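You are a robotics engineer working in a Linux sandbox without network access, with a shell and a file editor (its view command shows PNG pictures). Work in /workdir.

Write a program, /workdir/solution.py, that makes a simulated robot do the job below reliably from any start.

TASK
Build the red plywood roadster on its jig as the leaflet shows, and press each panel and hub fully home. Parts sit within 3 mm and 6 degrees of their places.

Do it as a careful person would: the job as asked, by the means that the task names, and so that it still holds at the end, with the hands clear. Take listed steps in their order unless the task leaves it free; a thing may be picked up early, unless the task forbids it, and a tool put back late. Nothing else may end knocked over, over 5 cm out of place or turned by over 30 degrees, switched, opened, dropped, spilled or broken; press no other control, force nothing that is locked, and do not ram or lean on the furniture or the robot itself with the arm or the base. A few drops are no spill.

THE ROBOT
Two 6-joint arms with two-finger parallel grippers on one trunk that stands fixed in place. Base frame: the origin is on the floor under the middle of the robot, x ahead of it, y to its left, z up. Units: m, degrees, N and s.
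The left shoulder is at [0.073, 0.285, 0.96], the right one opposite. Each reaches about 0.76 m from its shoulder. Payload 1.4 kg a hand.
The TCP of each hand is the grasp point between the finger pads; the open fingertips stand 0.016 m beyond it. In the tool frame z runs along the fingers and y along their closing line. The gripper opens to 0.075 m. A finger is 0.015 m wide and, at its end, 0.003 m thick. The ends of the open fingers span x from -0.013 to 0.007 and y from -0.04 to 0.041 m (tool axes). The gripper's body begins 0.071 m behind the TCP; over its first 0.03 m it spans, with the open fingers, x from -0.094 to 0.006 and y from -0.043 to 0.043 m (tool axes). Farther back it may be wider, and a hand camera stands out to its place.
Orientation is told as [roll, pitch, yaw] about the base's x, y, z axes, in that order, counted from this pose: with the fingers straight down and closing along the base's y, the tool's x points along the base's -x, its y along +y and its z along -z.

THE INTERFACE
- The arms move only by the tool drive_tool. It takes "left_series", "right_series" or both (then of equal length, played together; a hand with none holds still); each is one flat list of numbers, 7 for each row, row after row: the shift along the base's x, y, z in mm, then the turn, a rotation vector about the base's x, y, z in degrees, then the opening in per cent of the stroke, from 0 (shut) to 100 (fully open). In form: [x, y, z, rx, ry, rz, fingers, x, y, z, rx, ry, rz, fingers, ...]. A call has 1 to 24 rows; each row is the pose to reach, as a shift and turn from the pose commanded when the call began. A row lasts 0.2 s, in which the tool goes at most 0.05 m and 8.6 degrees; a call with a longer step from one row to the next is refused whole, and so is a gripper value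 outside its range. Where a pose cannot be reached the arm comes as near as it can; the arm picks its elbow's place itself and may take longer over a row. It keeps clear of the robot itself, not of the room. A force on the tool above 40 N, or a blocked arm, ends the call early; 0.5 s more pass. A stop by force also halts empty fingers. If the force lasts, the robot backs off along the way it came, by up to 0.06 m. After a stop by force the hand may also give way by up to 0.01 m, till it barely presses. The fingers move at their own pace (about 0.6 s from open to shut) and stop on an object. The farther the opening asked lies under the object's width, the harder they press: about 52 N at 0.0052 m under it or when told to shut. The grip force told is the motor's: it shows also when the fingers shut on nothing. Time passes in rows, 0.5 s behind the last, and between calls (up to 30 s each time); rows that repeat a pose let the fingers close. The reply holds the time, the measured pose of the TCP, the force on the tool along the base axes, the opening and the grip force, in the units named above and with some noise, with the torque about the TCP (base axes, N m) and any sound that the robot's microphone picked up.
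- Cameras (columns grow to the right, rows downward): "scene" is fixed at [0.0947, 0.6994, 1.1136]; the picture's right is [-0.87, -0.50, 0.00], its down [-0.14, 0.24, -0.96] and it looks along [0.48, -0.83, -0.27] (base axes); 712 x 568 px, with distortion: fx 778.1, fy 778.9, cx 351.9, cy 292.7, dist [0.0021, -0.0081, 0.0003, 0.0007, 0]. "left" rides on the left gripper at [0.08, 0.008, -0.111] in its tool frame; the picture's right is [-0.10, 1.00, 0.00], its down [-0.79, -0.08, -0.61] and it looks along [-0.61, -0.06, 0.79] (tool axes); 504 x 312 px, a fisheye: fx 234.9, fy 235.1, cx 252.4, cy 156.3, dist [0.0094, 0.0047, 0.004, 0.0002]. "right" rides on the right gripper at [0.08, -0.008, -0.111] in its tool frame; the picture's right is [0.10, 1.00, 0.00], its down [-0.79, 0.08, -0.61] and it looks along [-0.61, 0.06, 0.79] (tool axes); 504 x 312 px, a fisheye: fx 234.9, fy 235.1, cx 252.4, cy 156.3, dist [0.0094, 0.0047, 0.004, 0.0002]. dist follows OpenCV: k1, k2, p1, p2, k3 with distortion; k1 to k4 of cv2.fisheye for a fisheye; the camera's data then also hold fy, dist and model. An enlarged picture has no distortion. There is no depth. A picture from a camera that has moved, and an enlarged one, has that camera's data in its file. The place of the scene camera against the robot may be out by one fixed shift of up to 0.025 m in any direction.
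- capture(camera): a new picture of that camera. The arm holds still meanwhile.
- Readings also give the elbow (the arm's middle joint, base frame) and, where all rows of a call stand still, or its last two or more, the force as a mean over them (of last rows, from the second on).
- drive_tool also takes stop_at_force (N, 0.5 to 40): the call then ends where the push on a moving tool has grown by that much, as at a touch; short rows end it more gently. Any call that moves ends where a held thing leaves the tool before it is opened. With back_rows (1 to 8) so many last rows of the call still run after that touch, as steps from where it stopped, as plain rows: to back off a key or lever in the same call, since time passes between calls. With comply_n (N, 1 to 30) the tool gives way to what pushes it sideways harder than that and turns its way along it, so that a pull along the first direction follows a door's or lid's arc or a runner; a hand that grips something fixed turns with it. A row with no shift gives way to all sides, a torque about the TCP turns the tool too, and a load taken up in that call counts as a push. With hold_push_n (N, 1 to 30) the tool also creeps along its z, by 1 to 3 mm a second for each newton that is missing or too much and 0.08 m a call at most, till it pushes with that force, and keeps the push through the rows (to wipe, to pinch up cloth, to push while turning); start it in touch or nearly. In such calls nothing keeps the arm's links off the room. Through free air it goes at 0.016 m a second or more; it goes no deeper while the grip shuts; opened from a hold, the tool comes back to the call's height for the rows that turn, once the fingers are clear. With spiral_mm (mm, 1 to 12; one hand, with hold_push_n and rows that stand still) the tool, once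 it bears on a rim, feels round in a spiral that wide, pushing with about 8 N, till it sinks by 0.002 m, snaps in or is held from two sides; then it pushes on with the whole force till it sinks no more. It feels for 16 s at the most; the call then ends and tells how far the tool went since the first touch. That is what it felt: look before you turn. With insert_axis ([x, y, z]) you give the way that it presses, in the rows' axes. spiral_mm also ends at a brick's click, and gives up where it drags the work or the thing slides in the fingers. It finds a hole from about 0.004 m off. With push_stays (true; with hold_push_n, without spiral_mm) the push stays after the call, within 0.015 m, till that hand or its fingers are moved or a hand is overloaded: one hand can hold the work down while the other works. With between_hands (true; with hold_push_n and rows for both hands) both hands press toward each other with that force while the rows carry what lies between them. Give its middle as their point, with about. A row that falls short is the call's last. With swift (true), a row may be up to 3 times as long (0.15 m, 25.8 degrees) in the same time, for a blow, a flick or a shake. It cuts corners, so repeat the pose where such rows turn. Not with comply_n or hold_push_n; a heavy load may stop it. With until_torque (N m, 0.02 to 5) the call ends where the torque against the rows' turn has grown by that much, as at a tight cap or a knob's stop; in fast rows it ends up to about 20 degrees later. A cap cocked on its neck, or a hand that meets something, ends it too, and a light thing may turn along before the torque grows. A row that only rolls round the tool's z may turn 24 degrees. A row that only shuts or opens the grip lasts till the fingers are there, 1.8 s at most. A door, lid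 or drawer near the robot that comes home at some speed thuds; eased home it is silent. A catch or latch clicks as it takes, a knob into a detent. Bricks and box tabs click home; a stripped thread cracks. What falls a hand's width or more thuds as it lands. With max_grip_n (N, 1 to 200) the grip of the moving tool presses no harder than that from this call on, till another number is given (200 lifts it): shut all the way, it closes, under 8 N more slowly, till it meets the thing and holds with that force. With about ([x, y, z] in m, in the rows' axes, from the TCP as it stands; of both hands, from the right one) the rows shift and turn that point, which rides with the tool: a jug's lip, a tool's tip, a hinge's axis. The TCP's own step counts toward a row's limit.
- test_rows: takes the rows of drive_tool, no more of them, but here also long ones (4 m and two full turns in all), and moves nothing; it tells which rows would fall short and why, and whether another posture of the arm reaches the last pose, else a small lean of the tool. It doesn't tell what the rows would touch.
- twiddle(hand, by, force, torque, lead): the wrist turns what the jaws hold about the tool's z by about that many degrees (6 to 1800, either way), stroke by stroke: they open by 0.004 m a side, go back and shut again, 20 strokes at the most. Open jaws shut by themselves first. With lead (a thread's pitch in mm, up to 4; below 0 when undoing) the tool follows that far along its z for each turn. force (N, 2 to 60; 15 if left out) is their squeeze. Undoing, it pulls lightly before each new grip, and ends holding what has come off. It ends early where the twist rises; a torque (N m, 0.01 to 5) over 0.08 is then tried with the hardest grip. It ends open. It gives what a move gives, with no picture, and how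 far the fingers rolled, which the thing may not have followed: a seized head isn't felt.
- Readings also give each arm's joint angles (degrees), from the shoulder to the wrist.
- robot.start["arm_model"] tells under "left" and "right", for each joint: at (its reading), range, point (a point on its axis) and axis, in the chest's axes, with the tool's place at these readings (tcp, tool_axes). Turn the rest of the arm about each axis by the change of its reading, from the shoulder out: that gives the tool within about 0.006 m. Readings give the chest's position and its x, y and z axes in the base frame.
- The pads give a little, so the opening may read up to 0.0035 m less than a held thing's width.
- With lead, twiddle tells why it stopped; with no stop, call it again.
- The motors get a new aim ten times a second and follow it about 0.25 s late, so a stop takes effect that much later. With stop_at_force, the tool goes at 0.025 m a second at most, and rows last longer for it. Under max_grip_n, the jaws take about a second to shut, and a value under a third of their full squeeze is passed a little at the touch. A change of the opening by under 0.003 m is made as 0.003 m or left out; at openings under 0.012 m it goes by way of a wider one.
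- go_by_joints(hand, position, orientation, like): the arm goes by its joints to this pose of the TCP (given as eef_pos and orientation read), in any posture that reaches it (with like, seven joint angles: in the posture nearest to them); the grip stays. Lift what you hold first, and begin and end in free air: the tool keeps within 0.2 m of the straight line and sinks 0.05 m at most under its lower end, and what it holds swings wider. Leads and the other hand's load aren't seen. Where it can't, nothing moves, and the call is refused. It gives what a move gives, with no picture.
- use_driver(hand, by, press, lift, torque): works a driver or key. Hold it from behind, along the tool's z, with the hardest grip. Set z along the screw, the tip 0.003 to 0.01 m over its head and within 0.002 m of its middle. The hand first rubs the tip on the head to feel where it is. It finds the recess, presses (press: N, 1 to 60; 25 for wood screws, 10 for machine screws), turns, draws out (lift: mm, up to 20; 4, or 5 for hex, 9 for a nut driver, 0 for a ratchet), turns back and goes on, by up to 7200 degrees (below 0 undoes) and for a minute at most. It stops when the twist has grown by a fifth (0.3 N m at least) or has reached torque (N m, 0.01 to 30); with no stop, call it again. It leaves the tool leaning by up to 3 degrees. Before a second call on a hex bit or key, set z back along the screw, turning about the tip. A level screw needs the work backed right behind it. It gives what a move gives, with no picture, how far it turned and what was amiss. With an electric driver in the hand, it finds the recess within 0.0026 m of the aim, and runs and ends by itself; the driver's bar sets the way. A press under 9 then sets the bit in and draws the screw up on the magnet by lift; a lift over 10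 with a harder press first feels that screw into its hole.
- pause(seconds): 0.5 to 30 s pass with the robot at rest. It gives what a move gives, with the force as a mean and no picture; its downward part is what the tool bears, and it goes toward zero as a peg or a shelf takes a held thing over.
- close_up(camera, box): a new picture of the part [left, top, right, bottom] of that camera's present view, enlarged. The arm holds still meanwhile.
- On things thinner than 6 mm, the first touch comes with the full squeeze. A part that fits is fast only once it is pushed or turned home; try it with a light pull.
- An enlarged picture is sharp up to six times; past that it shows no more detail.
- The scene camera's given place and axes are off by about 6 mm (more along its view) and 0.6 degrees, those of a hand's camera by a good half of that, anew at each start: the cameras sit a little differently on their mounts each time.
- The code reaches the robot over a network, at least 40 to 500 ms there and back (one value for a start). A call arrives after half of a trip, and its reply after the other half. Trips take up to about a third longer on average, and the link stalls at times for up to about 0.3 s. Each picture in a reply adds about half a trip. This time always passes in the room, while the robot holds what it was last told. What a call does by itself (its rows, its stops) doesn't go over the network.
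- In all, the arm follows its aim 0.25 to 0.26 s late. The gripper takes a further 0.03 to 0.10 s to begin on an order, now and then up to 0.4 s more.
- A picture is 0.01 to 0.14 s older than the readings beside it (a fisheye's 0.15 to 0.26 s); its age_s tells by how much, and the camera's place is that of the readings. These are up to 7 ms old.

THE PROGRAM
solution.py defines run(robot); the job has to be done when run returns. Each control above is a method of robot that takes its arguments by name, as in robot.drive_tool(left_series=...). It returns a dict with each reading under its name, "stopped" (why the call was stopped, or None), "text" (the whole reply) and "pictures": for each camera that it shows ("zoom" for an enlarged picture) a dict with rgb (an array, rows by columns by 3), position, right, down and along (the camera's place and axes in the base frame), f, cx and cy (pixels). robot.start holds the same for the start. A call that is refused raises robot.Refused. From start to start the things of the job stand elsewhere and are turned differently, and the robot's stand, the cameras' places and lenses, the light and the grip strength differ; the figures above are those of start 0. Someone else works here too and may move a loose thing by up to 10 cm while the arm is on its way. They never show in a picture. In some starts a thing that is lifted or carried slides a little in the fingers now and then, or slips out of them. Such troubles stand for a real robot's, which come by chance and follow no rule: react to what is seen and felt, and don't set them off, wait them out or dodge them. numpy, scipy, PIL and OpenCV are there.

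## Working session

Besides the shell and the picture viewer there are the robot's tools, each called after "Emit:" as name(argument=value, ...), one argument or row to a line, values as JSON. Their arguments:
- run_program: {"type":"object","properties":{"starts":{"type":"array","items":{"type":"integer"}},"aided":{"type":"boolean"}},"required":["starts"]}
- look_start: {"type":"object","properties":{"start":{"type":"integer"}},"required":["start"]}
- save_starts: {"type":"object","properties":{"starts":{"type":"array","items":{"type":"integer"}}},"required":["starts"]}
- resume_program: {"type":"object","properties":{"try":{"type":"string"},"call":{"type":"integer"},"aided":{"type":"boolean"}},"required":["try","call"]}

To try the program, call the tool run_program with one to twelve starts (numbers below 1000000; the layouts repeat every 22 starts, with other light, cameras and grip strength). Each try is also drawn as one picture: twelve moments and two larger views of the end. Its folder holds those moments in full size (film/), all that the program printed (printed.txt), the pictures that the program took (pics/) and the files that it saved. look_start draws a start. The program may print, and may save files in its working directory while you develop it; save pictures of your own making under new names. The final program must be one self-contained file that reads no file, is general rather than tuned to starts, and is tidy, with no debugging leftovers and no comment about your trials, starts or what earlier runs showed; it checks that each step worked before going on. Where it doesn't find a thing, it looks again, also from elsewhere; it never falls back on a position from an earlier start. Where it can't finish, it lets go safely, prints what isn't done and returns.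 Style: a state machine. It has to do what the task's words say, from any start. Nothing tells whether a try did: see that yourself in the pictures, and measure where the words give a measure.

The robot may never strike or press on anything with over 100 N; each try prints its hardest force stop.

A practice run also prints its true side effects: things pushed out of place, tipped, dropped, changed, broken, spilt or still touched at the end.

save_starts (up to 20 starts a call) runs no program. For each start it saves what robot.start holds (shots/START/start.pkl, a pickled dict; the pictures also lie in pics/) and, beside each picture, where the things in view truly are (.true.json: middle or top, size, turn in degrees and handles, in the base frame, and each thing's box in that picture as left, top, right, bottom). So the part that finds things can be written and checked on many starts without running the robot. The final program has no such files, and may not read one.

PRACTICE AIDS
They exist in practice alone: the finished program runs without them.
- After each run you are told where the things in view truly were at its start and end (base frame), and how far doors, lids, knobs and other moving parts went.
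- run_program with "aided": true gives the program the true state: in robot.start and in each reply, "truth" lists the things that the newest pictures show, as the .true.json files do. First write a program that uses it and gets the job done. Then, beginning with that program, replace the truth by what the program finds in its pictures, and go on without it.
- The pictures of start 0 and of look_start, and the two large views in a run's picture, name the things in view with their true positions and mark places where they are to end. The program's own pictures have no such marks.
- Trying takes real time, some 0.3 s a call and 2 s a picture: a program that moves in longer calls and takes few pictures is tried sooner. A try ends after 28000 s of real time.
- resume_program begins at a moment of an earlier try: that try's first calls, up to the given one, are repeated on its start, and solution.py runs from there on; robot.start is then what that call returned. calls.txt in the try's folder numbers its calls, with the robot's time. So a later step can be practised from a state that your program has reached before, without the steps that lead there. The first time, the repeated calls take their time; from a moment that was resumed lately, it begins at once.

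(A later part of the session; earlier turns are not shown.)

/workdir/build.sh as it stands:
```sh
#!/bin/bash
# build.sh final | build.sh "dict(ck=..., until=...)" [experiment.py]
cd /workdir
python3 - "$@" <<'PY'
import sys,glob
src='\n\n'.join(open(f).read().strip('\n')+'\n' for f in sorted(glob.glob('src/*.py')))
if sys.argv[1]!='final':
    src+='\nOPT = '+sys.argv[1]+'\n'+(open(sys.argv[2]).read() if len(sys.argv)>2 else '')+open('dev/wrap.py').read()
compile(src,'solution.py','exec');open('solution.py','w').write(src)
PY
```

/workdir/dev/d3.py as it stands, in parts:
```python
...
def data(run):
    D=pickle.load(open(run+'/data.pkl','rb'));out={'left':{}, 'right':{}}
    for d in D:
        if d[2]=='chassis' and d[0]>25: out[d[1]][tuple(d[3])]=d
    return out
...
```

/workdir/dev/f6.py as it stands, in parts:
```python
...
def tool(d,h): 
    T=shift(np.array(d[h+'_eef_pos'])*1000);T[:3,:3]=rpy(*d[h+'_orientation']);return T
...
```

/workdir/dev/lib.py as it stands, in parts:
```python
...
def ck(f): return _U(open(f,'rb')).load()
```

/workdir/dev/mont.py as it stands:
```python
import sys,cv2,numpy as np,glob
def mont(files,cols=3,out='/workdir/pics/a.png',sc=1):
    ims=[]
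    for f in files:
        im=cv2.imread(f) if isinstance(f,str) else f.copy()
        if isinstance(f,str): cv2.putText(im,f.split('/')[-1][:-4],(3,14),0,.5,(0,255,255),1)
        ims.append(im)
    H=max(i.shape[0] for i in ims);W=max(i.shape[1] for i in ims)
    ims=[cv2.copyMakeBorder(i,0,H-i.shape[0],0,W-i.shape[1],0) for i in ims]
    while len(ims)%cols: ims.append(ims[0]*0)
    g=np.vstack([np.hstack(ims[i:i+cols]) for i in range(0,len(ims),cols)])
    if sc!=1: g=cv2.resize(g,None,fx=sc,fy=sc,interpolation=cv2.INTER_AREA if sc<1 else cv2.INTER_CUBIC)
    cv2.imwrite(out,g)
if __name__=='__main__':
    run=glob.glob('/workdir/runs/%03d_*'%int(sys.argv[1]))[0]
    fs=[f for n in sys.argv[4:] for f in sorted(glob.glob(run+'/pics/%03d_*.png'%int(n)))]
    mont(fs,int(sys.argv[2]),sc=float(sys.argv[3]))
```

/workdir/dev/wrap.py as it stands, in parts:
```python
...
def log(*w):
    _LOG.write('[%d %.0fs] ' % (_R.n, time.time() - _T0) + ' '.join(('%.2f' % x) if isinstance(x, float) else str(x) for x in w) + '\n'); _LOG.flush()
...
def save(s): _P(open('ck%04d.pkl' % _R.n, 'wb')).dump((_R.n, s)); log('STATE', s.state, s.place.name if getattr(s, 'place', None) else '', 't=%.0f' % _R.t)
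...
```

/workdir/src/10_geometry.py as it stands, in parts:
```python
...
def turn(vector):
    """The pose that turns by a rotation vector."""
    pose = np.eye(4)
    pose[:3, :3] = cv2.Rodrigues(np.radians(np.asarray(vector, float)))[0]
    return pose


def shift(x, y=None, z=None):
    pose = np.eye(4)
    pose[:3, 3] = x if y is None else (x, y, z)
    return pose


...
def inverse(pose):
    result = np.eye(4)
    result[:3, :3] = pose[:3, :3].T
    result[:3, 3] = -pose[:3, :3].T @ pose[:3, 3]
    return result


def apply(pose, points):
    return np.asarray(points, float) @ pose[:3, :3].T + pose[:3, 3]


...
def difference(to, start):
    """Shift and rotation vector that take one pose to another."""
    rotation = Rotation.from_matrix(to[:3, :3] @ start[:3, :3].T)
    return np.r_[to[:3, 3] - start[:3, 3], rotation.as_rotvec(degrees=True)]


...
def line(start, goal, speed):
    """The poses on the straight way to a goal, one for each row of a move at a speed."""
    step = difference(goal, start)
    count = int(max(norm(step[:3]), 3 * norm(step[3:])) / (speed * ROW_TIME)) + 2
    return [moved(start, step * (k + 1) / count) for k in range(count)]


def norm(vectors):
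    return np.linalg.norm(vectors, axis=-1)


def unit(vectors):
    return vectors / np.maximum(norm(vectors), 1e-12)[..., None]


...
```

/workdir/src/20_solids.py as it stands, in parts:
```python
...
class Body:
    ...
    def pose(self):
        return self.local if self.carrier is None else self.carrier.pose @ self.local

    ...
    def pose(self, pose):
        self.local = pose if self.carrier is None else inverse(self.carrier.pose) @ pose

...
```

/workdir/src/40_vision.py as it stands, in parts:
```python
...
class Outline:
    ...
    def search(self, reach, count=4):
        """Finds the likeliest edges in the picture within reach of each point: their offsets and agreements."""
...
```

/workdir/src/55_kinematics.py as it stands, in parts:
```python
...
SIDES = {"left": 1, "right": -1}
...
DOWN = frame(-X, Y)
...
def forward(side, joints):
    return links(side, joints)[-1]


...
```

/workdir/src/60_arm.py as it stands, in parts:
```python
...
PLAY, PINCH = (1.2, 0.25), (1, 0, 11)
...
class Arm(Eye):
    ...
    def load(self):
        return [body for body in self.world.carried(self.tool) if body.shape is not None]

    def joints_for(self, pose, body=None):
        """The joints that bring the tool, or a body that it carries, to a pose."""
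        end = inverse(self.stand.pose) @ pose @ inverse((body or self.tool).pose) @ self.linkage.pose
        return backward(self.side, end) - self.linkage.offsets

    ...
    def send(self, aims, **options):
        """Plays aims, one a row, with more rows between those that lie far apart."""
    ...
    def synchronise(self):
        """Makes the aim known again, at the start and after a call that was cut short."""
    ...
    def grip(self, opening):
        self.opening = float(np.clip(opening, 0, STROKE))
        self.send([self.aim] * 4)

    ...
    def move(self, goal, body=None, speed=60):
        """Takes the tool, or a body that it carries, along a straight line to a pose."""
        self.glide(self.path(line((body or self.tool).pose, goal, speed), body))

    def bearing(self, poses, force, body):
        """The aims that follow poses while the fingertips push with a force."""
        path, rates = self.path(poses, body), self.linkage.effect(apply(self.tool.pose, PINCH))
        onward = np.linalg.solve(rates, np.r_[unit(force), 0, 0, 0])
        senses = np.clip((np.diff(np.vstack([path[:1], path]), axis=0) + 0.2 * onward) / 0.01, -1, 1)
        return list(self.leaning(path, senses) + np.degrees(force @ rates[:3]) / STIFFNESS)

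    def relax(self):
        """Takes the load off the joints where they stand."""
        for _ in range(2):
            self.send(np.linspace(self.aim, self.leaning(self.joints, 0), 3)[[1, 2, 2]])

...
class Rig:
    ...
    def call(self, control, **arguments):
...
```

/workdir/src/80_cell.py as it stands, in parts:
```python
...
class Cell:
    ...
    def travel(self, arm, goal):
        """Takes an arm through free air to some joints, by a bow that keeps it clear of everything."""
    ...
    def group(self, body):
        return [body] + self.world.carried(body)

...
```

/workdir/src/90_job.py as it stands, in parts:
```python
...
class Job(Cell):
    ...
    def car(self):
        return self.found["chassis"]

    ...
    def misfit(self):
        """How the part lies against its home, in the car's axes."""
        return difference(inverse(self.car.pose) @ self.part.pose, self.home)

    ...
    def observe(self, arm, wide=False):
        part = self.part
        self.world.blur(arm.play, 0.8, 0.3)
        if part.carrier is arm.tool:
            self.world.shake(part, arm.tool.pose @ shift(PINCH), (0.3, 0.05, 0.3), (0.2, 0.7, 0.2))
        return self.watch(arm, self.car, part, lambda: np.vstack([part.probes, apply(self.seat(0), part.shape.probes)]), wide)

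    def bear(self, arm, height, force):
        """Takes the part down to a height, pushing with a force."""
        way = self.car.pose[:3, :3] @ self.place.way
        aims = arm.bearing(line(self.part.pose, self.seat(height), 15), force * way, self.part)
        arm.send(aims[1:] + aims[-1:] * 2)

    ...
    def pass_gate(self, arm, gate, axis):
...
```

```bash
cd /workdir && cat src/80_cell* src/90_job* dev/wrap.py dev/e10.py dev/lib.py dev/ed.py
```

```text
# -------------------------------------------------------------------------------------------------------------- cell

RESTS = {name: backward(side, shift(330, 430 * side, 1000) @ DOWN) for name, side in SIDES.items()}
OUTLOOKS = [(390, 340, 1000, 0), (420, 340, 1010, 22), (400, 200, 990, 20), (430, 430, 970, 12), (480, 260, 960, 35)]
GOOD_FIT = 0.45


def report(*words):
    print(*words)


class Cell:
    """The robot in its workplace: free travel, and looking at things."""

    def __init__(self, robot):
        self.world = World()
        self.rig = Rig(robot, self.world)
        self.found = {}

    def obstacles(self, *exempt):
        """Everything but the hands, what they hold, and some more bodies."""
        riding = [body for arm in self.rig.arms for body in arm.hand.bodies + arm.limbs + arm.load]
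        return [body for body in self.world.scene if body not in riding and body not in exempt]

    def travel(self, arm, goal):
        """Takes an arm through free air to some joints, by a bow that keeps it clear of everything."""
        if slack(goal) < -3:
            raise Trouble(f"the {arm.name} arm cannot reach that far")
        if not arm.in_step:
            arm.synchronise()
        other = self.rig.other(arm)
        obstacles = self.obstacles() + other.hand.bodies + other.limbs + other.load
        load = [Body(body.name, body.shape, body.local, arm.ghost.tool) for body in arm.load]
        shares = np.linspace(0, 1, int(np.abs(goal - arm.joints).max() / 2.2) + 7)[1:, None]
        homeward = RESTS[arm.name] - (arm.joints + goal) / 2
        bows = [-lift * np.eye(6)[1] for lift in (0, 4, 8, 14, 22)] + [share * homeward for share in (0.4, 0.7, 1)]

        def gap(joints, within):
            return clearance(arm.ghost.at(arm.tool_at(joints), arm.width) + load, obstacles, within)

        wanted = np.minimum(gap(arm.joints, 30) + 120 * shares, gap(goal, 30) + 120 * (1 - shares)).clip(0, 30) - 2
        options = []
        for bow in bows:
            ahead = np.clip((shares - 0.12) / 0.76, 0, 1) if bow.any() else shares
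            path = arm.joints + ahead * (goal - arm.joints) + bow * np.minimum(1, 4 * np.minimum(shares, 1 - shares))
            lack = max(want - gap(joints, want) for joints, want in zip(path, wanted[:, 0]))
            options.append((lack + 100 * (slack(path).min() < min(slack(goal), slack(arm.joints), 1) - 1), path))
            if options[-1][0] <= 0:
                break
        arm.glide(min(options, key=lambda option: option[0])[1][::-2][::-1])

    def rest(self, arm):
        if np.abs(arm.joints - RESTS[arm.name]).max() > 4:
            self.travel(arm, RESTS[arm.name])

    def recognise(self, views, anchor, bodies=None, least=GOOD_FIT):
        """Matches a body to views, and takes the result over if it is good."""
        fit = self.world.match(views, anchor, bodies)
        fit.good = fit.quality - 0.012 * np.clip(fit.surprise - 10, 0, 20) >= least and fit.support >= 12
        if fit.good:
            self.world.accept(fit)
        return fit

    def group(self, body):
        return [body] + self.world.carried(body)

    def calibrate(self, arm):
        """Finds how the camera sits on its mount, from the fingers that it sees."""
        for opening, depth in ((STROKE, -30), (34, -12), (12, -12)):
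            arm.grip(opening)
            corners = [(7, side * (opening / 2 + 8), z) for side in (-1, 1) for z in (FINGERTIP + 3, depth)]
            self.recognise([arm.view(apply(arm.tool.pose, corners))], arm.jaws, arm.hand.fingers, 0.35)

    def suppose(self, kind, pose):
        body = self.world.add(Body(kind, SHAPES[kind], pose), (12, 12, 0.5), (0.1, 0.1, 4))
        for name, local in POCKETS.get(kind, ()):
            self.world.add(Body(name, SHAPES[name], local, body), 0.4, 0.8)
        return body

    def discover(self, view, kind):
        """Looks for a thing on the table in a wide view."""
        look, trials = LOOKS[kind], []
        for spot in places(colour_map(view, self.world.scene, look.height), look.size, look.inside, look.outside, 3):
            for half_turn in (0, 180):
                body = self.suppose(kind, spot @ shift(0, 0, look.base) @ turn(half_turn * Z))
                fit = self.world.match([view], body, self.group(body))
                trials += [(fit, body.pose)] if fit.support > look.support else []
                self.world.remove(body)
            if any(fit.quality > 0.65 for fit, _ in trials):
                break
        fit, pose = max(trials, key=lambda trial: trial[0].quality, default=(Fit(), None))
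        if fit.quality > 0.53:
            fit.anchor = self.found[kind] = self.suppose(kind, pose)
            self.world.accept(fit)

    def survey(self):
        """Finds the chassis, the racks and the covers, from as many outlooks as it takes."""
        for number, (x, y, z, tilt) in enumerate(OUTLOOKS):
            for arm in self.rig.arms[::-1]:
                if number == 0 or len(self.found) < len(LOOKS):
                    self.travel(arm, arm.joints_for(shift(x, y * arm.side, z) @ turn(-tilt * Y) @ DOWN))
                    arm.grip(12)
                    view = arm.view()
                    for body in self.found.values():
                        self.recognise([view], body, self.group(body), 0.55)
                    for kind in LOOKS:
                        if kind not in self.found and (kind == "chassis" or "chassis" in self.found):
                            self.discover(view, kind)
                if number == 0:
                    self.calibrate(arm)
        if len(self.found) < len(LOOKS):
            raise Trouble("not found: " + ", ".join(kind for kind in LOOKS if kind not in self.found))
        for body in self.found.values():
            points = np.vstack([member.probes for member in self.group(body)])
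            self.recognise([self.rig.overseer.view(self.widened(points, 12))], body, self.group(body), 0.55)

    def widened(self, points, margin):
        return np.vstack([points + sign * margin * axis for sign in (-1, 1) for axis in (X, Y, Z)])
# --------------------------------------------------------------------------------------------------------------- job

HOVER, LIFT = 4.0, 45.0


class Job(Cell):
    """The state machine. Each state is a method that returns the name of the next one."""

    def __init__(self, robot):
        super().__init__(robot)
        self.state, self.places = "begin", leaflet()
        self.stock, self.built = [], {}
        self.place = self.part = self.route = None

    def run(self):
        while self.state:
            self.step()

    def step(self):
        self.state = getattr(self, self.state)()

    @property
    def car(self):
        return self.found["chassis"]

    def source(self, part):
        return Site([part.pose], [0 * Z, 20 * Z, LIFT * Z], self.obstacles(part))

    def target(self):
        place, axes = self.place, self.car.pose[:3, :3]
        before = -axes @ place.way * (place.entry + HOVER)
        return Site(self.car.pose @ np.array(place.poses), [-axes @ place.way * place.loose, before, before + 35 * Z],
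                    self.obstacles(self.part), 0 if place.kind == "hub" else 3)

    def begin(self):
        for arm in self.rig.arms:
            arm.synchronise()
        self.survey()
        for kind, body in self.found.items():
            if kind in POCKETS:
                self.stock += self.world.carried(body)
            elif kind != "chassis":
                self.stock.append(body)
                self.world.add(Body("stand", SHAPES["stand"], body.pose @ shift(0, 0, -STAND_HEIGHT - 3)))
            report(kind, body.pose[:3, 3].round(), round(heading(body.pose[:, 0]), 1))
        return "choose"

    def choose(self):
        self.place = next((place for place in self.places if place not in self.built), None)
        if self.place is None:
            return "finish"
        options = []
        for self.part in [part for part in self.stock if part.name == self.place.kind]:
            route = best_route(self.rig, self.part, self.source(self.part), self.target())
            options.append((route_cost(route), self.part, route))
        cost, self.part, self.route = min(options, key=lambda option: option[0])
        report(self.place.name, round(cost, 1), [hold.arm.name for hold in self.route])
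        return "pick"

    def watch(self, arm, landmark, part, points, wide=False):
        """Looks at a part and the landmark near it from the hand and from aside. Tells whether the part was seen."""
        seen = False
        for eye, focus in [(arm, None)] * wide + [(self.rig.overseer, points), (arm, points)]:
            view = eye.view(focus and focus())
            if landmark:
                self.recognise([view], landmark, self.group(landmark))
            seen |= self.recognise([view], part).good
        return seen

    def around(self, pose, size):
        return apply(pose, np.array(list(itertools.product((-size, size), repeat=3))))

    def take(self, arm, grasp, way, landmark):
        """Brings the open fingers round the part along a way, and shuts them on it."""
        part = self.part

        def goal(back):
            return shift(-way * back) @ part.pose @ grasp.pose

        def focus():
            return self.around(goal(-5), 22)

        def tolerance(along):
            return spread((along, (grasp.opening - grasp.width) / 4, along), (2, 3, 2), arm.tool.pose)

        arm.grip(grasp.opening)
        self.travel(arm, arm.joints_for(goal(LIFT)))
        self.watch(arm, landmark, part, lambda: part.probes, True)
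        arm.move(goal(20))
        arm.servo(goal(20), tolerance(4))
        arm.move(goal(1), speed=30)
        self.watch(arm, landmark, part, focus)
        arm.servo(goal(0), spread((1.5, 1.0, 1.5), (1.5, 2, 1.5), arm.tool.pose))
        arm.grip(0)
        report("width", arm.width, grasp.width)
        local = inverse(arm.tool.pose) @ part.pose
        axis = local[:3, :3] @ grasp.pose[:3, 1]
        local = turn(np.degrees(np.cross(axis, Y))) @ local
        local = shift(0, -apply(local, grasp.pose[:3, 3])[1], 0) @ local
        self.world.put(part, arm.tool, arm.tool.pose @ local)
        self.world.shake(part, arm.tool.pose @ shift(0, 0, 12), (1.0, 0.2, 1.0), (0.7, 2, 0.7))

    def pick(self):
        arm, grasp = self.route[0].arm, self.route[0].grasp
        self.rest(self.rig.other(arm))
        self.take(arm, grasp, -Z, self.part.carrier)
        self.stock.remove(self.part)
        arm.move(shift(0, 0, 20) @ arm.tool.pose, speed=30)
        arm.move(shift(0, 0, LIFT - 20) @ arm.tool.pose)
        self.watch(arm, None, self.part, lambda: self.part.probes)
        return "carry"

    def carry(self):
        arm, planned = self.route[0].arm, self.route[0].grasp
        held = Hold(arm, Grasp(inverse(self.part.local), planned.width, (planned.opening - planned.width) / 2, 0), None, 0)
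        report("held off plan by", difference(held.grasp.pose, planned.pose))
        self.route = best_route(self.rig, self.part, None, self.target(), held)
        report([hold.arm.name for hold in self.route], route_cost(self.route))
        return "offer" if len(self.route) == 2 else "hand_over"

    def seat(self, height):
        """The part's pose at a height before its home."""
        return self.car.pose @ shift(-self.place.way * height) @ self.home

    def offer(self):
        arm, place, part = self.route[0].arm, self.place, self.part
        self.home = min(place.poses, key=lambda pose: norm(difference(self.car.pose @ pose, self.route[-1].pose)))
        self.rest(self.rig.other(arm))
        self.travel(arm, arm.joints_for(shift(0, 0, 35) @ self.seat(place.entry + HOVER), part))
        self.observe(arm, True)
        arm.move(self.seat(place.entry + HOVER + 1), part)
        for _ in range(2):
            self.observe(arm)
            if arm.servo(self.seat(place.entry + HOVER), spread((1.0, 0.9, 3), (1.2, 0.9, 0.7)), part, 5) == 0:
                break
        return "insert"

    def misfit(self):
        """How the part lies against its home, in the car's axes."""
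        return difference(inverse(self.car.pose) @ self.part.pose, self.home)

    def height(self):
        return -self.misfit()[:3] @ self.place.way

    def observe(self, arm, wide=False):
        part = self.part
        self.world.blur(arm.play, 0.8, 0.3)
        if part.carrier is arm.tool:
            self.world.shake(part, arm.tool.pose @ shift(PINCH), (0.3, 0.05, 0.3), (0.2, 0.7, 0.2))
        return self.watch(arm, self.car, part, lambda: np.vstack([part.probes, apply(self.seat(0), part.shape.probes)]), wide)

    def bear(self, arm, height, force):
        """Takes the part down to a height, pushing with a force."""
        way = self.car.pose[:3, :3] @ self.place.way
        aims = arm.bearing(line(self.part.pose, self.seat(height), 15), force * way, self.part)
        arm.send(aims[1:] + aims[-1:] * 2)

    def sweep(self, arm, reach, drag, force):
        """Slides the part over its seat and on by a reach, under a push and against a drag. Tells how short it fell."""
        axes, middle = self.car.pose[:3, :3], self.seat(self.height())
        way, end = axes @ self.place.way, shift(axes @ reach) @ middle
        poses = line(self.part.pose, middle, 8) if norm(difference(middle, self.part.pose)) > 1 else []
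        aims = arm.bearing([self.part.pose] + poses + line(middle, end, 5), force * way + drag * unit(axes @ reach), self.part)
        arm.send(aims[1:] + aims[-1:] * 2)
        return (end - self.part.pose)[:3, 3] @ unit(axes @ reach)

    def pass_gate(self, arm, gate, axis):
        if self.height() > gate + 8:
            arm.move(self.seat(gate + 4), self.part, 30)
        self.bear(arm, min(self.height(), gate) - 4, 0.01)
        drag = 0.5
        for attempt in range(10):
            self.observe(arm)
            report("  gate", gate, self.misfit().round(1), arm.force)
            if self.height() < gate - 2:
                return True
            sense = -np.sign(self.misfit()[:3] @ axis)
            short = self.sweep(arm, sense * (1.0 + 0.4 * attempt) * axis, drag, 2)
            report("  swept", sense, drag, self.misfit().round(1), arm.force)
            self.bear(arm, self.height() - 2, 2.5)
            drag = np.clip(drag + 0.2 * short, 0, 3)
        return False

    def finish(self):
        return None


def run(robot):
    Job(robot).run()


# ================================================================ development wrapper
import pickle, sys, types, os, time, traceback, json
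np.set_printoptions(precision=2, suppress=True, linewidth=200)
_m = types.ModuleType('solmod'); sys.modules['solmod'] = _m
for _k, _v in list(globals().items()):
    if isinstance(_v, type) and _v.__module__ == Body.__module__ and _v.__module__ != 'builtins' or _k in ('Body','Shape'):
        setattr(_m, _k, _v)
_CLS = {k: v for k, v in globals().items() if isinstance(v, type) and getattr(v, '__module__', 0) == Body.__module__ and not k.startswith('_')}
class _Proxy:
    def __init__(s, r, n): s.r, s.n, s.start, s.Refused, s.t = r, n, r.start, r.Refused, 0
    def __getattr__(s, name):
        def f(**k):
            r = getattr(s.r, name)(**k); s.n += 1; s.t = r.get('time', s.t); s.last = r
            extra = [l for l in r['text'].splitlines() if not l.startswith(('time', 'left_', 'right_', 'chest', 'taken')) and 'f, cx and cy' not in l and 'joints allow' not in l]
            if extra or r['stopped']: log('!!', name, r['stopped'], extra)
            return r
        return f
class _P(pickle.Pickler):
    def persistent_id(s, o):
        if isinstance(o, _Proxy): return ('robot',)
        if isinstance(o, type) and _CLS.get(o.__name__) is o: return ('cls', o.__name__)
        if isinstance(o, np.ndarray) and o.ndim == 3 and o.size > 100000 and not OPT.get('dump'): return ('none',)
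        if isinstance(o, Shape):
            for k, v in SHAPES.items():
                if v is o: return ('shape', k)
class _U(pickle.Unpickler):
    def persistent_load(s, p):
        return None if p[0] == 'none' else _R if p[0] == 'robot' else SHAPES[p[1]] if p[0] == 'shape' else _CLS[p[1]]
_LOG = open('log.txt', 'w'); _T0 = time.time(); _DATA = []
def log(*w):
    _LOG.write('[%d %.0fs] ' % (_R.n, time.time() - _T0) + ' '.join(('%.2f' % x) if isinstance(x, float) else str(x) for x in w) + '\n'); _LOG.flush()
def _overlay(view, scene, bodies, im, col):
    o = view.camera.pose[:3, 3]; sc = im.shape[1] / view.size[0]
    pts = np.vstack([apply(b.pose, b.shape.points[::2]) for b in bodies]); px = view.project(pts); k = view.shows(px, 0)
    pts, px = pts[k], px[k]; k = cast(scene, o, unit(pts - o))[0] > norm(pts - o) - .4
    for u, v in px[k]: cv2.circle(im, (int(((u + .5) * sc - .5) * 16), int(((v + .5) * sc - .5) * 16)), 10, col, -1, cv2.LINE_AA, 4)
_vinit = View.__init__
def _vi(s, picture, camera):
    _vinit(s, picture, camera); s.n = _R.n
View.__init__ = _vi
_rec = Cell.recognise
def _recognise(s, views, anchor, bodies=None, *a, **k):
    before = inverse(views[0].camera.pose) @ anchor.pose; t = time.time()
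    if OPT.get('dump'): _P(open('m%04d_%s.pkl' % (_R.n, anchor.name[:5].replace(' ', '')), 'wb')).dump((s.world, views, anchor, bodies))
    fit = _rec(s, views, anchor, bodies, *a, **k)
    d = np.zeros(6); sd = d
    if fit.doubt is not None:
        ab = shift(fit.pivot); d = difference(fit.camera.pose @ fit.seen @ inverse(before) @ inverse(fit.camera.pose) @ ab, ab); sd = np.sqrt(np.diag(fit.doubt))
    log('  see', anchor.name, 'F' if views[0].bend is not None else 'S' if views[0].camera.carrier is None else 'Z', 'q%.2f s%.0f m%.0f' % (fit.quality, fit.support, fit.surprise), '' if fit.good else 'BAD', d.round(1))
    arm = ([a for a in s.rig.arms if a.camera is views[0].camera] + [None])[0]
    if fit.good and arm: _DATA.append((_R.n, arm.name, anchor.name, arm.joints.copy(), arm.linkage.reading.copy(), inverse(arm.linkage.reading) @ arm.tool.pose, fit.seen, arm.camera.local.copy()))
    for v in views:
        if not hasattr(v, 'im'): v.im = cv2.resize(np.clip(v.rgb[:, :, ::-1], 0, 255).astype('u1'), None, fx=1.6 if v.bend is not None else 1, fy=1.6 if v.bend is not None else 1, interpolation=cv2.INTER_CUBIC)
        _overlay(v, s.world.scene, bodies or [anchor], v.im, (255, 0, 255) if not fit.good else (0, 255, 255) if anchor.carrier is None else (0, 255, 0))
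        cv2.imwrite('v%04d.jpg' % v.n, v.im)
    return fit
Cell.recognise = _recognise
_servo = Arm.servo
def _sv(s, goal, tol, body=None, *a, **k):
    n = _R.n; e0 = difference(goal, (body or s.tool).pose); r = _servo(s, goal, tol, body, *a, **k)
    log('  servo', s.name[0], e0.round(1), '->', difference(goal, (body or s.tool).pose).round(1), 'n', _R.n - n); return r
Arm.servo = _sv
_send = Arm.send
def _sd(s, aims, **k):
    q0 = s.joints; _send(s, aims, **k); _DATA.append((_R.n, s.name, 'send', q0, np.array(aims), s.joints, s.force))
Arm.send = _sd
def report(*w): log(*w); OPT.get('quiet') or print(*w)
def save(s): _P(open('ck%04d.pkl' % _R.n, 'wb')).dump((_R.n, s)); log('STATE', s.state, s.place.name if getattr(s, 'place', None) else '', 't=%.0f' % _R.t)
_run = run
def run(robot):
    global _R
    _R = _Proxy(robot, 0); job = None
    try:
        if OPT.get('ck'):
            n, job = _U(open(OPT['ck'], 'rb')).load(); _R.n = n
            for a in job.rig.arms: a.lens.camera = a.camera
        else: job = Job(_R)
        step = Job.step
        def st(s):
            save(s)
            if OPT.get('until') and eval(OPT['until']): raise SystemExit
            step(s)
        Job.step = st
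        if 'experiment' in globals(): experiment(job)
        else: job.run()
    except SystemExit: pass
    except Exception: log(traceback.format_exc()); print(traceback.format_exc().splitlines()[-1][:200])
    if job: _P(open('ck%04d_end.pkl' % _R.n, 'wb')).dump((_R.n, job))
    pickle.dump(_DATA, open('data.pkl', 'wb')); log('END'); print('calls', _R.n, 'real %.0f' % (time.time() - _T0), 'sim', _R.t)
def st(job,arm,tag):
    a=job.misfit(); job.observe(arm); log('==',tag,'read',a.round(1),'seen',job.misfit().round(1),'F',arm.force,'w',arm.width,'grasp',difference(inverse(job.part.local),job.route[0].grasp.pose).round(1))
def experiment(job):
  for k in range(4):
    while job.state!='insert': job.step()
    arm=job.route[0].arm;p=job.place;save(job)
    for gate,axis in p.gates:
        if not job.pass_gate(arm,gate,axis): raise SystemExit
    for F in (3,7,11,15,19):
        job.bear(arm,max(0,job.height()-3),F); st(job,arm,'home%d'%F)
    arm.relax(); st(job,arm,'relaxed')
    arm.grip(job.route[0].grasp.width+6); job.world.put(job.part,job.car,job.part.pose,1,1); arm.move(shift(0,0,45)@arm.tool.pose); job.observe(arm,True); log('== final',job.misfit())
    job.built[p]=job.part; job.state='choose'
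# loads the src files for offline work
import sys,json,os,glob,pickle,time
sys.path.insert(0,'/workdir/dev')
from mont import mont
UPTO=os.environ.get('UPTO','99')
for _f in sorted(glob.glob('/workdir/src/*.py')):
    if os.path.basename(_f)[:2]<=UPTO: exec(compile(open(_f).read(),_f,'exec'))
np.set_printoptions(precision=2,suppress=True,linewidth=170)
def ld(f):
    c=json.load(open(f[:-4]+'.json'))
    for k in ('position','right','down','along'): c[k]=np.array(c[k])
    c['rgb']=cv2.imread(f)[:,:,::-1].copy();return c
def campose(c):
    U,_,Vt=np.linalg.svd(np.array([c['right'],c['down'],c['along']]).T)
    T=np.eye(4);T[:3,:3]=U@Vt;T[:3,3]=np.array(c['position'])*1000;return T
def mkview(f,cam=None):
    c=ld(f);v=View(c,cam or Body('cam',None,campose(c)));v.raw=c['rgb'];return v
def overlay(view,scene,bodies,sc=2,col=(0,255,255),raw=None):
    im=cv2.resize(np.ascontiguousarray((view.raw if raw is None else raw)[:,:,::-1]).astype('u1'),None,fx=sc,fy=sc,interpolation=cv2.INTER_CUBIC)
    o=view.camera.pose[:3,3]
    if not bodies: return im
    pts=np.vstack([apply(b.pose,b.shape.points) for b in bodies]);px=view.project(pts);k=view.shows(px,0)
    pts,px=pts[k],px[k];k=cast(scene,o,unit(pts-o))[0]>norm(pts-o)-.4
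    for u,v in px[k]: cv2.circle(im,(int(((u+.5)*sc-.5)*16),int(((v+.5)*sc-.5)*16)),9,col,-1,cv2.LINE_AA,4)
    return im
def truth(s):
    th={}
    for cam in ('scene','left','right'):
        for t in json.load(open(f'/workdir/shots/{s}/pics/000_{cam}.true.json'))['things']: th[(t['name'],tuple(t['centre']))]=t
    return list(th.values())
def racks(s):
    th=truth(s);g=lambda n:[t for t in th if n in t['name']];c=lambda n:np.mean([t['centre'] for t in g(n)],0)*1000
    o={}
    o['side rack']=shift(*c('body side')[:2],740)@turn([0,0,g('body side')[0]['yaw']+180])
    o['panel rack']=shift(*c('cross wall')[:2],740)@turn([0,0,g('cross wall')[0]['yaw']+90])
    o['wheel rack']=shift(*c('road wheel')[:2],740)@turn([0,0,g('road wheel')[0]['yaw']+90])@shift(-21,0,0)
    o['engine cover']=shift(c('engine'))@turn([0,0,g('engine')[0]['yaw']+90])
    o['rear deck']=shift(c('rear deck'))@turn([0,0,g('rear deck')[0]['yaw']+90])
    return o

class _U(pickle.Unpickler):
    def persistent_load(s,p): return None if p[0] in ('robot','none') else SHAPES[p[1]] if p[0]=='shape' else globals()[p[1]]
def ck(f): return _U(open(f,'rb')).load()
def sub(f,a,b,n=1):
    f='/workdir/src/'+[x for x in __import__('os').listdir('/workdir/src') if x.startswith(str(f))][0] if isinstance(f,int) else f
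    s=open(f).read(); assert a in s,(f,a); open(f,'w').write(s.replace(a,b,n))
def between(f,a,b,new):
    f='/workdir/src/'+[x for x in __import__('os').listdir('/workdir/src') if x.startswith(str(f))][0] if isinstance(f,int) else f
    s=open(f).read(); i=s.index(a); j=s.index(b,i+1) if b else len(s); open(f,'w').write(s[:i]+new+s[j:])
```

```bash
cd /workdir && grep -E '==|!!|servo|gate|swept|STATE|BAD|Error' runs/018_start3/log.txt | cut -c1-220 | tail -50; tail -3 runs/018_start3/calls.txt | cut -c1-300
```

```text
[14 20s]   see wheel rack F q0.99 s6 m0 BAD [ 0.3 -0.1 -0.8  0.1 -0.1  0. ]
[14 20s]   see rear deck F q0.46 s7 m0 BAD [-0.8 -0.1 -0.7  0.1  0.1 -0.1]
[20 29s]   see jaws Z q0.49 s165 m53 BAD [-0.4 -0.  -0.2 -0.1 -0.2 -0.1]
[23 32s]   see panel rack F q0.93 s9 m0 BAD [ 0.5  0.5  0.4  0.  -0.  -0.1]
[26 36s]   see rear deck S q0.00 s0 m0 BAD [0. 0. 0. 0. 0. 0.]
[28 37s]   see side rack S q0.51 s369 m9 BAD [ 0.3 -2.1 -0.9 -0.1  0.   0. ]
[29 38s] STATE choose  t=40
[29 38s] STATE pick left side t=40
[36 46s]   servo l [ 1.3  1.6 -0.5 -0.1 -0.2  0.2] -> [ 1.3  1.6 -0.5 -0.1 -0.2  0.2] n 0
[38 48s]   see side rack S q0.34 s97 m7 BAD [-0.3  0.4  0.5 -0.   0.1 -0. ]
[40 50s]   servo l [ 1.1  3.2 -1.6  0.   0.   0.3] -> [ 0.4  0.2 -1.3  0.1  0.1  0. ] n 1
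[45 60s] STATE carry left side t=69
[45 60s] STATE offer left side t=69
[58 86s]   servo l [ 2.2  1.  -3.8  0.1 -0.4  0.1] -> [ 1.2 -0.9  2.5 -0.6 -0.3  0.1] n 5
[65 95s]   servo l [ 0.7 -1.5  2.9 -0.7 -0.2 -0. ] -> [ 2.9 -3.   2.4 -1.1 -0.5 -0. ] n 5
[65 95s] STATE insert left side t=98
[68 100s]   gate 20 [-0.6 -0.2 12.8  0.2  0.4 -0. ] [ 0.38 -0.8   1.81]
[71 104s]   gate 11 [ 0.1 -0.2  4.8 -0.   0.  -0. ] [ 0.4  -0.81  1.56]
[74 109s] == home3 read [-1.6 -0.3  0.6  0.3  0.1 -0.1] seen [-0.1  0.2  0.9  0.4  0.1 -0. ] F [-1.43  1.22  7.28] w 5.50 grasp [ 0.5 -0.   0.1  0.4 -0.5 -0. ]
[77 113s] == home7 read [0.5 0.9 1.6 0.1 0.2 0.1] seen [-0.1  0.1  0.9  0.3  0.   0. ] F [ 3.18 -4.2   6.78] w 5.50 grasp [ 0.6 -0.   0.1  0.3 -0.5 -0.1]
[80 117s] == home11 read [-0.6  1.1  0.2 -0.1  0.1 -0.1] seen [ 0.3  0.3  0.5  1.3  0.  -0.1] F [ 3.63 -4.39  9.14] w 5.50 grasp [ 0.4 -0.1  0.2  0.4 -0.5 -0.1]
[81 119s] !! drive_tool None ['heard: snap']
[83 122s] == home15 read [-1.1  0.6 -1.4 -0.4  0.2 -0.1] seen [ 0.2 -0.1 -0.5 -0.2  0.1  0. ] F [ 3.95 -3.98 12.87] w 5.50 grasp [ 0.2 -0.   0.3  0.5 -0.6 -0.1]
[86 126s] == home19 read [-3.4  0.2 -2.7  1.   0.7 -0.5] seen [-0.1 -0.  -0.1 -0.   0.2  0. ] F [-4.23  4.36 20.44] w 5.50 grasp [ 0.3 -0.   0.2  0.5 -0.5 -0.1]
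[89 131s]   see chassis S q0.43 s440 m2 BAD [ 0.  0.  0. -0.  0.  0.]
[90 132s] == relaxed read [ 5.4 -1.8  4.8 -0.7 -0.7  0.4] seen [-0.1 -0.  -0.2 -0.1  0.2 -0. ] F [-2.3  2.1  0.2] w 5.50 grasp [ 0.4 -0.   0.2  0.4 -0.6 -0. ]
[95 138s] == final [-0.16  0.04 -0.01  0.32  0.05  0.11]
[95 138s] STATE choose left side t=123
[95 138s] STATE pick right side t=123
[100 143s]   see side rack S q0.32 s88 m21 BAD [ 0.  -0.7 -0.4 -0.1  0.   0.1]
[100 143s]   see side S q0.36 s68 m11 BAD [-0.4 -0.4 -0.1 -0.6  0.8  0. ]
[102 145s]   servo l [ 0.   2.3 -0.5 -0.   0.1  0.2] -> [ 0.   2.3 -0.5 -0.   0.1  0.2] n 0
[104 147s]   see side rack S q0.06 s53 m0 BAD [-0. -0. -0. -0.  0.  0.]
[104 147s]   see side S q0.46 s6 m0 BAD [-0.  -0.1 -0.1  0.  -0.1  0. ]
[105 148s]   see side rack Z q0.43 s172 m2 BAD [ 0.2  0.8 -0.1 -0.1 -0.1  0.1]
[105 148s]   see side Z q0.43 s176 m2 BAD [ 0.1  0.8 -0.  -0.1 -0.2  0.1]
[106 149s]   servo l [-0.8  0.5 -1.  -0.   0.2 -0. ] -> [-0.8  0.8 -0.7 -0.4  0.2 -0. ] n 1
[111 157s]   see side Z q0.13 s186 m23 BAD [ 0.7  0.2  0.8  0.6 -0.8  0.1]
[111 157s] STATE carry right side t=150
[111 157s] STATE offer right side t=150
[123 178s]   servo l [-0.7 -2.7  0.8 -0.1 -0.4 -0.4] -> [ 0.2  0.2 -0.2 -0.  -0.1  0. ] n 4
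[125 180s]   servo l [ 0.3  0.1  0.4 -0.1 -0.1 -0.1] -> [ 0.3  0.1  0.4 -0.1 -0.1 -0.1] n 0
[125 180s] STATE insert right side t=170
[128 185s]   gate 20 [-0.7 -0.2 14.5 -0.1  0.  -0.1] [ 0.43 -1.38  1.71]
[131 190s]   gate 11 [-0.3 -0.2  8.8 -0.2 -0.1 -0. ] [-0.41  0.11  1.77]
[134 195s] == home3 read [-0.9  0.5  0.9  0.2  0.2 -0. ] seen [-0.3  0.2  1.   0.1 -0.3 -0. ] F [-5.27  7.16  1.76] w 5.50 grasp [-1.   0.1 -1.   0.5 -1.7 -0.6]
[137 199s] == home7 read [-1.7  0.1 -0.4  0.1  0.2 -0.2] seen [-0.3  0.1  0.9  0.1 -0.2  0.1] F [-4.53  6.71  5.96] w 5.50 grasp [-1.   0.1 -1.   0.5 -1.7 -0.7]
[140 203s] == home11 read [-0.5  0.4 -0.4  0.3 -0.  -0.3] seen [ 0.  -0.1  0.9  0.2 -0.2 -0.1] F [-2.79  2.88 12.65] w 5.50 grasp [-1.   0.1 -1.   0.5 -1.7 -0.7]
[143 208s] == home15 read [-0.9  0.8 -0.6  0.3  0.  -0. ] seen [ 0.  -0.2  0.8 -0.3 -0.2 -0. ] F [-2.96  1.5  18.89] w 5.50 grasp [-0.9  0.1 -1.1  0.4 -1.7 -0.7]
[144 210s] !! drive_tool stopped in row 3 (left hand): the arm was blocked; the commanded pose is now the measured one ['stops so far: 1', 'stopped in row 3 (left hand): the arm was blocked; the commanded pose is now the
142 184.2 s close_up
143 184.9 s close_up
144 186.9 s drive_tool
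```

```bash
cd /workdir && cat > dev/d7.py <<'E'
from lib import *
D=pickle.load(open('/workdir/runs/018_start3/data.pkl','rb'))
for d in D:
    if d[2]=='send' and norm(d[6])>9:
        n,a,_,q0,aims,q,F=d; s=SIDES[a]
        T=forward(s,q)
        print(n,a,len(aims),'dq',(aims[-1]-q).round(1),'dx',difference(forward(s,aims[-1]),T).round(0),'F',F,'tilt %.0f'%np.degrees(np.arccos(-T[2,2])))
E
cd dev && python3 d7.py
```

```text
78 left 3 dq [-0.2  2.5  2.6  2.7 -2.8 -0.3] dx [-28.  19. -37.   4.   7.  -1.] F [ 3.63 -4.39  9.14] tilt 29
81 left 4 dq [-0.3  3.8  3.6  4.3 -3.3  0.7] dx [-42.  31. -53.   6.  11.   0.] F [ 3.95 -3.98 12.87] tilt 28
84 left 3 dq [ 0.1  7.8  4.4  7.  -2.8 -0.9] dx [-65.  55. -85.  12.  15.  -1.] F [-4.23  4.36 20.44] tilt 28
132 left 4 dq [-0.2  2.3 -1.1  3.  -0.6 -0. ] dx [ -8.  11. -20.   3.   3.  -0.] F [-5.27  7.16  1.76] tilt 38
135 left 3 dq [-0.4  4.3 -0.1  4.4 -3.   0.8] dx [-23.  21. -47.   5.   8.  -0.] F [-4.53  6.71  5.96] tilt 38
138 left 3 dq [-0.4  5.9  2.8  3.3 -4.4 -0.7] dx [-36.  33. -75.   7.  11.  -2.] F [-2.79  2.88 12.65] tilt 37
141 left 3 dq [-0.4  7.4  4.5  5.  -5.9  0.8] dx [-55.  48. -97.  10.  15.  -1.] F [-2.96  1.5  18.89] tilt 37
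```

```bash
cd /workdir && cat > dev/e12.py <<'E'
def st(job,arm,tag):
    a=job.misfit(); job.observe(arm); log('==',tag,'read',a.round(1),'seen',job.misfit().round(1),'F',arm.force,'w',arm.width,'grasp',difference(inverse(job.part.local),job.route[0].grasp.pose).round(1))
def experiment(job):
    arm=job.route[0].arm;p=job.place
    for gate,axis in p.gates:
        if not job.pass_gate(arm,gate,axis): raise SystemExit
    job.bear(arm,0,7); st(job,arm,'7'); save(job)
    for F in (14,22,30,30):
        r=job.rig.call('drive_tool',left_series=[0,0,0,0,0,0,0]*8,hold_push_n=F,insert_axis=[0,0,-1])
        log('==',r['text'][:700].replace('\n',' | '))
        st(job,arm,'hp%d'%F)
E
./build.sh "dict(ck='/workdir/runs/018_start3/ck0125.pkl', quiet=1)" dev/e12.py
```

```text
(no output)
```

Emit:
resume_program(
  try="018_start3",
  call=125,
)

```text
start 3: the program ran to its end; ended at 189 s after 21 calls; force stops 0; side effects: big side is still touched; picture: runs/019_start3/film.png
truly, at the start (base frame, m): black road wheel middle [0.39, -0.28, 0.775], turned -100.0 degrees; black road wheel middle [0.375, -0.368, 0.775], turned -100.0 degrees; black road wheel middle [0.432, -0.286, 0.775], turned -100.0 degrees; black road wheel middle [0.417, -0.375, 0.775], turned -100.0 degrees; red body side middle [0.539, 0.185, 0.767], turned -154.0 degrees; red body side middle [0.577, 0.204, 0.767], turned -154.0 degrees; black radiator middle [0.352, 0.206, 0.775], turned -100.0 degrees; red tailboard middle [0.335, 0.108, 0.775], turned -100.0 degrees; pale cross wall middle [0.39, 0.2, 0.775], turned -100.0 degrees; pale cross wall middle [0.372, 0.101, 0.775], turned -100.0 degrees; big windscreen middle [0.425, 0.143, 0.791], turned -100.0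 degrees; striped engine cover middle [0.523, -0.329, 0.757], turned -109.0 degrees; red rear deck middle [0.607, -0.444, 0.757], turned -116.0 degrees; pale hub middle [0.356, -0.228, 0.76], turned 80.0 degrees; pale hub middle [0.346, -0.287, 0.76], turned 80.0 degrees; pale hub middle [0.336, -0.347, 0.76], turned 80.0 degrees
truly, at the end (base frame, m): black road wheel middle [0.39, -0.28, 0.775], turned -100.0 degrees; black road wheel middle [0.375, -0.368, 0.775], turned -100.0 degrees; black road wheel middle [0.432, -0.286, 0.775], turned -100.0 degrees; black road wheel middle [0.417, -0.375, 0.775], turned -100.0 degrees; red body side middle [0.465, -0.069, 0.79], turned -90.0 degrees; red body side middle [0.466, -0.135, 0.786], turned -90.0 degrees; black radiator middle [0.352, 0.206, 0.775], turned -100.0 degrees; red tailboard middle [0.335, 0.108, 0.775], turned -100.0 degrees; pale cross wall middle [0.39, 0.2, 0.775], turned -100.0 degrees; pale cross wall middle [0.372, 0.101, 0.775], turned -100.0 degrees; big windscreen middle [0.425, 0.143, 0.791], turned -100.0 degrees; striped engine cover middle [0.523, -0.329, 0.757], turned -109.0 degrees; red rear deck middle [0.607, -0.444, 0.757], turned -116.0 degrees; pale hub middle [0.356, -0.228, 0.76], turned 80.0 degrees; pale hub middle [0.346, -0.287, 0.76], turned 80.0 degrees; pale hub middle [0.336, -0.347, 0.76], turned 80.0 degrees
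calls 146 real 173 sim 188.7
```

```bash
cd /workdir && grep -E '==|!!|Error' runs/019_start3/log.txt | cut -c1-620
```

```text
[134 150s] == 7 read [-1.9  0.2 -1.   0.1  0.4 -0.2] seen [ 0.1 -0.1  0.7  0.1 -0.4  0. ] F [-2.95  4.    9.82] w 5.50 grasp [-1.   0.1 -1.   0.4 -1.7 -0.8]
[135 153s] == time: 180.0 | left_eef_pos: [0.4556, -0.1271, 0.795] | left_orientation: [1.8, -37.9, -2.6] | left_force: [-4.0, 5.0, 13.3] | left_mean force: [-3.34, 3.12, 12.12] | left_torque: [0.07, 0.07, -0.04] | left_grip_width: 0.0055 | left_grasp_force: 54.3 | left_joint angles: [52.6, 65.9, 0.0, 48.8, 40.1, 119.4, 44.0] | left_elbow: [0.2179, 0.0928, 1.0679] | right_eef_pos: [0.3315, -0.4282, 0.9998] | right_orientation: [0.4, 0.2, 0.0] | right_force: [0.4, 0.9, -0.2] | right_mean force: [0.25, -0.09, 0.01] | right_torque: [0.0, -0.02, -0.02] | right_grip_width: 0.0122 | right_grasp_force: 0.1 | right_joint
[137 156s] == hp14 read [ 0.3 -0.2  0.3  0.1 -0.4 -0.1] seen [ 0.1 -0.4  0.7 -0.6 -0.4 -0. ] F [-3.34  3.12 12.12] w 5.50 grasp [-1.   0.1 -1.   0.4 -1.7 -0.7]
[138 159s] == time: 183.1 | left_eef_pos: [0.4557, -0.1282, 0.7935] | left_orientation: [2.3, -38.5, -2.9] | left_force: [-8.5, 8.3, 21.0] | left_mean force: [-6.97, 7.29, 17.83] | left_torque: [0.05, 0.27, 0.02] | left_grip_width: 0.0055 | left_grasp_force: 54.2 | left_joint angles: [52.9, 66.3, 0.0, 48.5, 39.9, 120.2, 43.9] | left_elbow: [0.218, 0.0911, 1.0661] | right_eef_pos: [0.3315, -0.4282, 0.9999] | right_orientation: [0.4, 0.2, 0.0] | right_force: [0.1, -0.1, 0.0] | right_mean force: [0.47, -0.13, 0.28] | right_torque: [-0.02, 0.01, -0.01] | right_grip_width: 0.0122 | right_grasp_force: 0.1 | right_joint
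[140 162s] == hp22 read [ 0.5 -1.  -0.5 -0.2 -1.  -0.1] seen [ 0.2 -0.4  0.8 -0.9 -0.5  0. ] F [-6.97  7.29 17.83] w 5.50 grasp [-1.   0.1 -1.3 -0.1 -2.4 -0.7]
[141 165s] !! drive_tool None ['heard: snap']
[141 165s] == time: 186.2 | left_eef_pos: [0.4573, -0.1297, 0.7909] | left_orientation: [4.9, -40.2, -4.7] | left_force: [-12.8, 9.8, 27.8] | left_mean force: [-11.76, 10.08, 24.52] | left_torque: [-0.01, 0.12, 0.04] | left_grip_width: 0.0055 | left_grasp_force: 54.1 | left_joint angles: [53.6, 67.9, 0.0, 46.4, 40.4, 122.7, 43.1] | left_elbow: [0.217, 0.0871, 1.0591] | right_eef_pos: [0.3315, -0.4282, 0.9999] | right_orientation: [0.4, 0.2, 0.0] | right_force: [-0.1, 0.6, 0.5] | right_mean force: [0.5, 0.02, 0.16] | right_torque: [0.01, 0.0, -0.02] | right_grip_width: 0.0122 | right_grasp_force: 0.0 | right_joint
[143 168s] == hp30 read [ 2.3 -1.1 -1.8  1.3 -2.2 -0.2] seen [ 0.2  0.  -0.1  0.2  0.1  0. ] F [-11.76  10.08  24.52] w 5.50 grasp [-1.3  0.1 -1.7 -0.  -4.9 -0.8]
[144 171s] !! drive_tool stopped in row 5 (left hand): the arm was blocked; the commanded pose is now the measured one ['stops so far: 1', 'stopped in row 5 (left hand): the arm was blocked; the commanded pose is now the measured one']
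[144 171s] == time: 188.7 | left_eef_pos: [0.4587, -0.1302, 0.7956] | left_orientation: [5.8, -41.2, -5.3] | left_force: [-1.5, 1.0, 2.7] | left_mean force: [-13.32, 10.86, 27.09] | left_torque: [-0.13, 0.02, 0.02] | left_grip_width: 0.0055 | left_grasp_force: 53.7 | left_joint angles: [53.8, 67.9, 0.0, 45.8, 40.8, 123.9, 42.8] | left_elbow: [0.216, 0.0861, 1.059] | right_eef_pos: [0.3314, -0.428, 0.9998] | right_orientation: [0.4, 0.2, 0.0] | right_force: [0.0, -0.1, -0.7] | right_mean force: [0.03, 0.05, 0.16] | right_torque: [0.01, -0.01, 0.01] | right_grip_width: 0.0122 | right_grasp_force: 0.1 | right_joint 
[146 173s] == hp30 read [ 2.1 -0.3  4.5  1.  -0.9  0. ] seen [0.1 0.  0.2 0.1 0.  0.1] F [-13.32  10.86  27.09] w 5.50 grasp [-1.2  0.1 -1.9  0.3 -5.3 -0.9]
```

```bash
cd /workdir && cat > dev/d8.py <<'E'
from lib import *
for n in (65,125):
    _,j=ck('/workdir/runs/018_start3/ck%04d.pkl'%n)
    g=inverse(j.part.local); print(apply(g,PINCH), g[:3,2], j.car.pose[:3,3], j.car.pose[:3,0])
E
cd dev && python3 d8.py; ls ../runs/019_start3 ../runs/019_start3/film | head -60
```

```text
[-0.07  0.01 24.27] [ 0.5  -0.01 -0.87] [ 457.41 -102.77  765.95] [ 1.   -0.01  0.  ]
[ 1.32  0.11 23.67] [ 0.63 -0.   -0.77] [459.31 -92.5  765.87] [ 1.   -0.01  0.  ]
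../runs/019_start3:
calls.txt
ck0134.pkl
ck0146_end.pkl
data.pkl
film
film.png
log.txt
pics
printed.txt
solution.py
v0127.jpg
v0128.jpg
v0130.jpg
v0131.jpg
v0133.jpg
v0134.jpg
v0136.jpg
v0137.jpg
v0139.jpg
v0140.jpg
v0142.jpg
v0143.jpg
v0145.jpg
v0146.jpg

../runs/019_start3/film:
00_0s.png
01_15s.png
02_39s.png
03_53s.png
04_67s.png
05_87s.png
06_97s.png
07_116s.png
08_132s.png
09_150s.png
10_177s.png
11_189s.png
```

```bash
cd /workdir && cat > dev/e13.py <<'E'
def experiment(job):
    arm=job.rig.arms[0]; arm.synchronise(); arm.grip(0)
    for (x,y,tilt,d,top) in [(330,450,0,(0,0,-1),38),(450,480,0,(0,0,-1),38),(600,480,35,(0,0,-1),30),(600,480,35,(.5,.2,-1),38),(730,450,55,(0,0,-1),30),(730,450,55,(.6,.1,-1),38)]:
        if not arm.in_step: arm.synchronise()
        P=shift(x,y,740)@turn(-tilt*Y)@DOWN@shift(0,0,-16)
        job.travel(arm,arm.joints_for(shift(0,0,60)@P)); arm.move(shift(0,0,12)@P)
        arm.send(arm.bearing(line(arm.tool.pose,shift(0,0,-3)@P,15),-1.0*Z,None)); arm.send([arm.aim]*2)
        aims=[arm.bearing([arm.tool.pose],F*unit(np.array(d,float)),None)[0] for F in np.linspace(2,top,24)]
        q0=arm.joints
        try: arm.send(aims); k=24
        except Trouble as e:
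            import re; k=int(re.search(r'row (\d+)',str(e)).group(1))
        for i in (k-2,k-1): log('==',(x,y,tilt,d),'row',i+1,'F %.1f'%np.linspace(2,top,24)[i],'dq',(aims[i]-q0).round(1),'dx',difference(forward(1,aims[i]),forward(1,q0)).round(0),'n %.0f'%norm(difference(forward(1,aims[i]),forward(1,q0))[:3]),arm.force)
        if not arm.in_step: arm.synchronise()
        else: arm.relax()
        arm.move(shift(0,0,60)@arm.tool.pose)
E
./build.sh "dict(quiet=1)" dev/e13.py
```

```text
(no output)
```

Emit:
run_program(
  starts=[3],
)

```text
start 3: the program ran to its end; ended at 117 s after 46 calls; force stops 0; side effects: none; picture: runs/020_start3/film.png
truly, at the start (base frame, m): black road wheel middle [0.39, -0.28, 0.775], turned -100.0 degrees; black road wheel middle [0.375, -0.368, 0.775], turned -100.0 degrees; black road wheel middle [0.432, -0.286, 0.775], turned -100.0 degrees; black road wheel middle [0.417, -0.375, 0.775], turned -100.0 degrees; red body side middle [0.539, 0.185, 0.767], turned -154.0 degrees; red body side middle [0.577, 0.204, 0.767], turned -154.0 degrees; black radiator middle [0.352, 0.206, 0.775], turned -100.0 degrees; red tailboard middle [0.335, 0.108, 0.775], turned -100.0 degrees; pale cross wall middle [0.39, 0.2, 0.775], turned -100.0 degrees; pale cross wall middle [0.372, 0.101, 0.775], turned -100.0 degrees; big windscreen middle [0.425, 0.143, 0.791], turned -100.0 degrees; striped engine cover middle [0.523, -0.329, 0.757], turned -109.0 degrees; red rear deck middle [0.607, -0.444, 0.757], turned -116.0 degrees; pale hub middle [0.356, -0.228, 0.76], turned 80.0 degrees; pale hub middle [0.346, -0.287, 0.76], turned 80.0 degrees; pale hub middle [0.336, -0.347, 0.76], turned 80.0 degrees
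truly, at the end (base frame, m): black road wheel middle [0.39, -0.28, 0.775], turned -100.0 degrees; black road wheel middle [0.375, -0.368, 0.775], turned -100.0 degrees; black road wheel middle [0.432, -0.286, 0.775], turned -100.0 degrees; black road wheel middle [0.417, -0.375, 0.775], turned -100.0 degrees; red body side middle [0.539, 0.185, 0.767], turned -154.0 degrees; red body side middle [0.577, 0.204, 0.767], turned -154.0 degrees; black radiator middle [0.352, 0.206, 0.775], turned -100.0 degrees; red tailboard middle [0.335, 0.108, 0.775], turned -100.0 degrees; pale cross wall middle [0.39, 0.2, 0.775], turned -100.0 degrees; pale cross wall middle [0.372, 0.101, 0.775], turned -100.0 degrees; big windscreen middle [0.425, 0.143, 0.791], turned -100.0 degrees; striped engine cover middle [0.523, -0.329, 0.757], turned -109.0 degrees; red rear deck middle [0.607, -0.444, 0.757], turned -116.0 degrees; pale hub middle [0.356, -0.228, 0.76], turned 80.0 degrees; pale hub middle [0.346, -0.287, 0.76], turned 80.0 degrees; pale hub middle [0.336, -0.347, 0.76], turned 80.0 degrees
calls 46 real 49 sim 117.3
```

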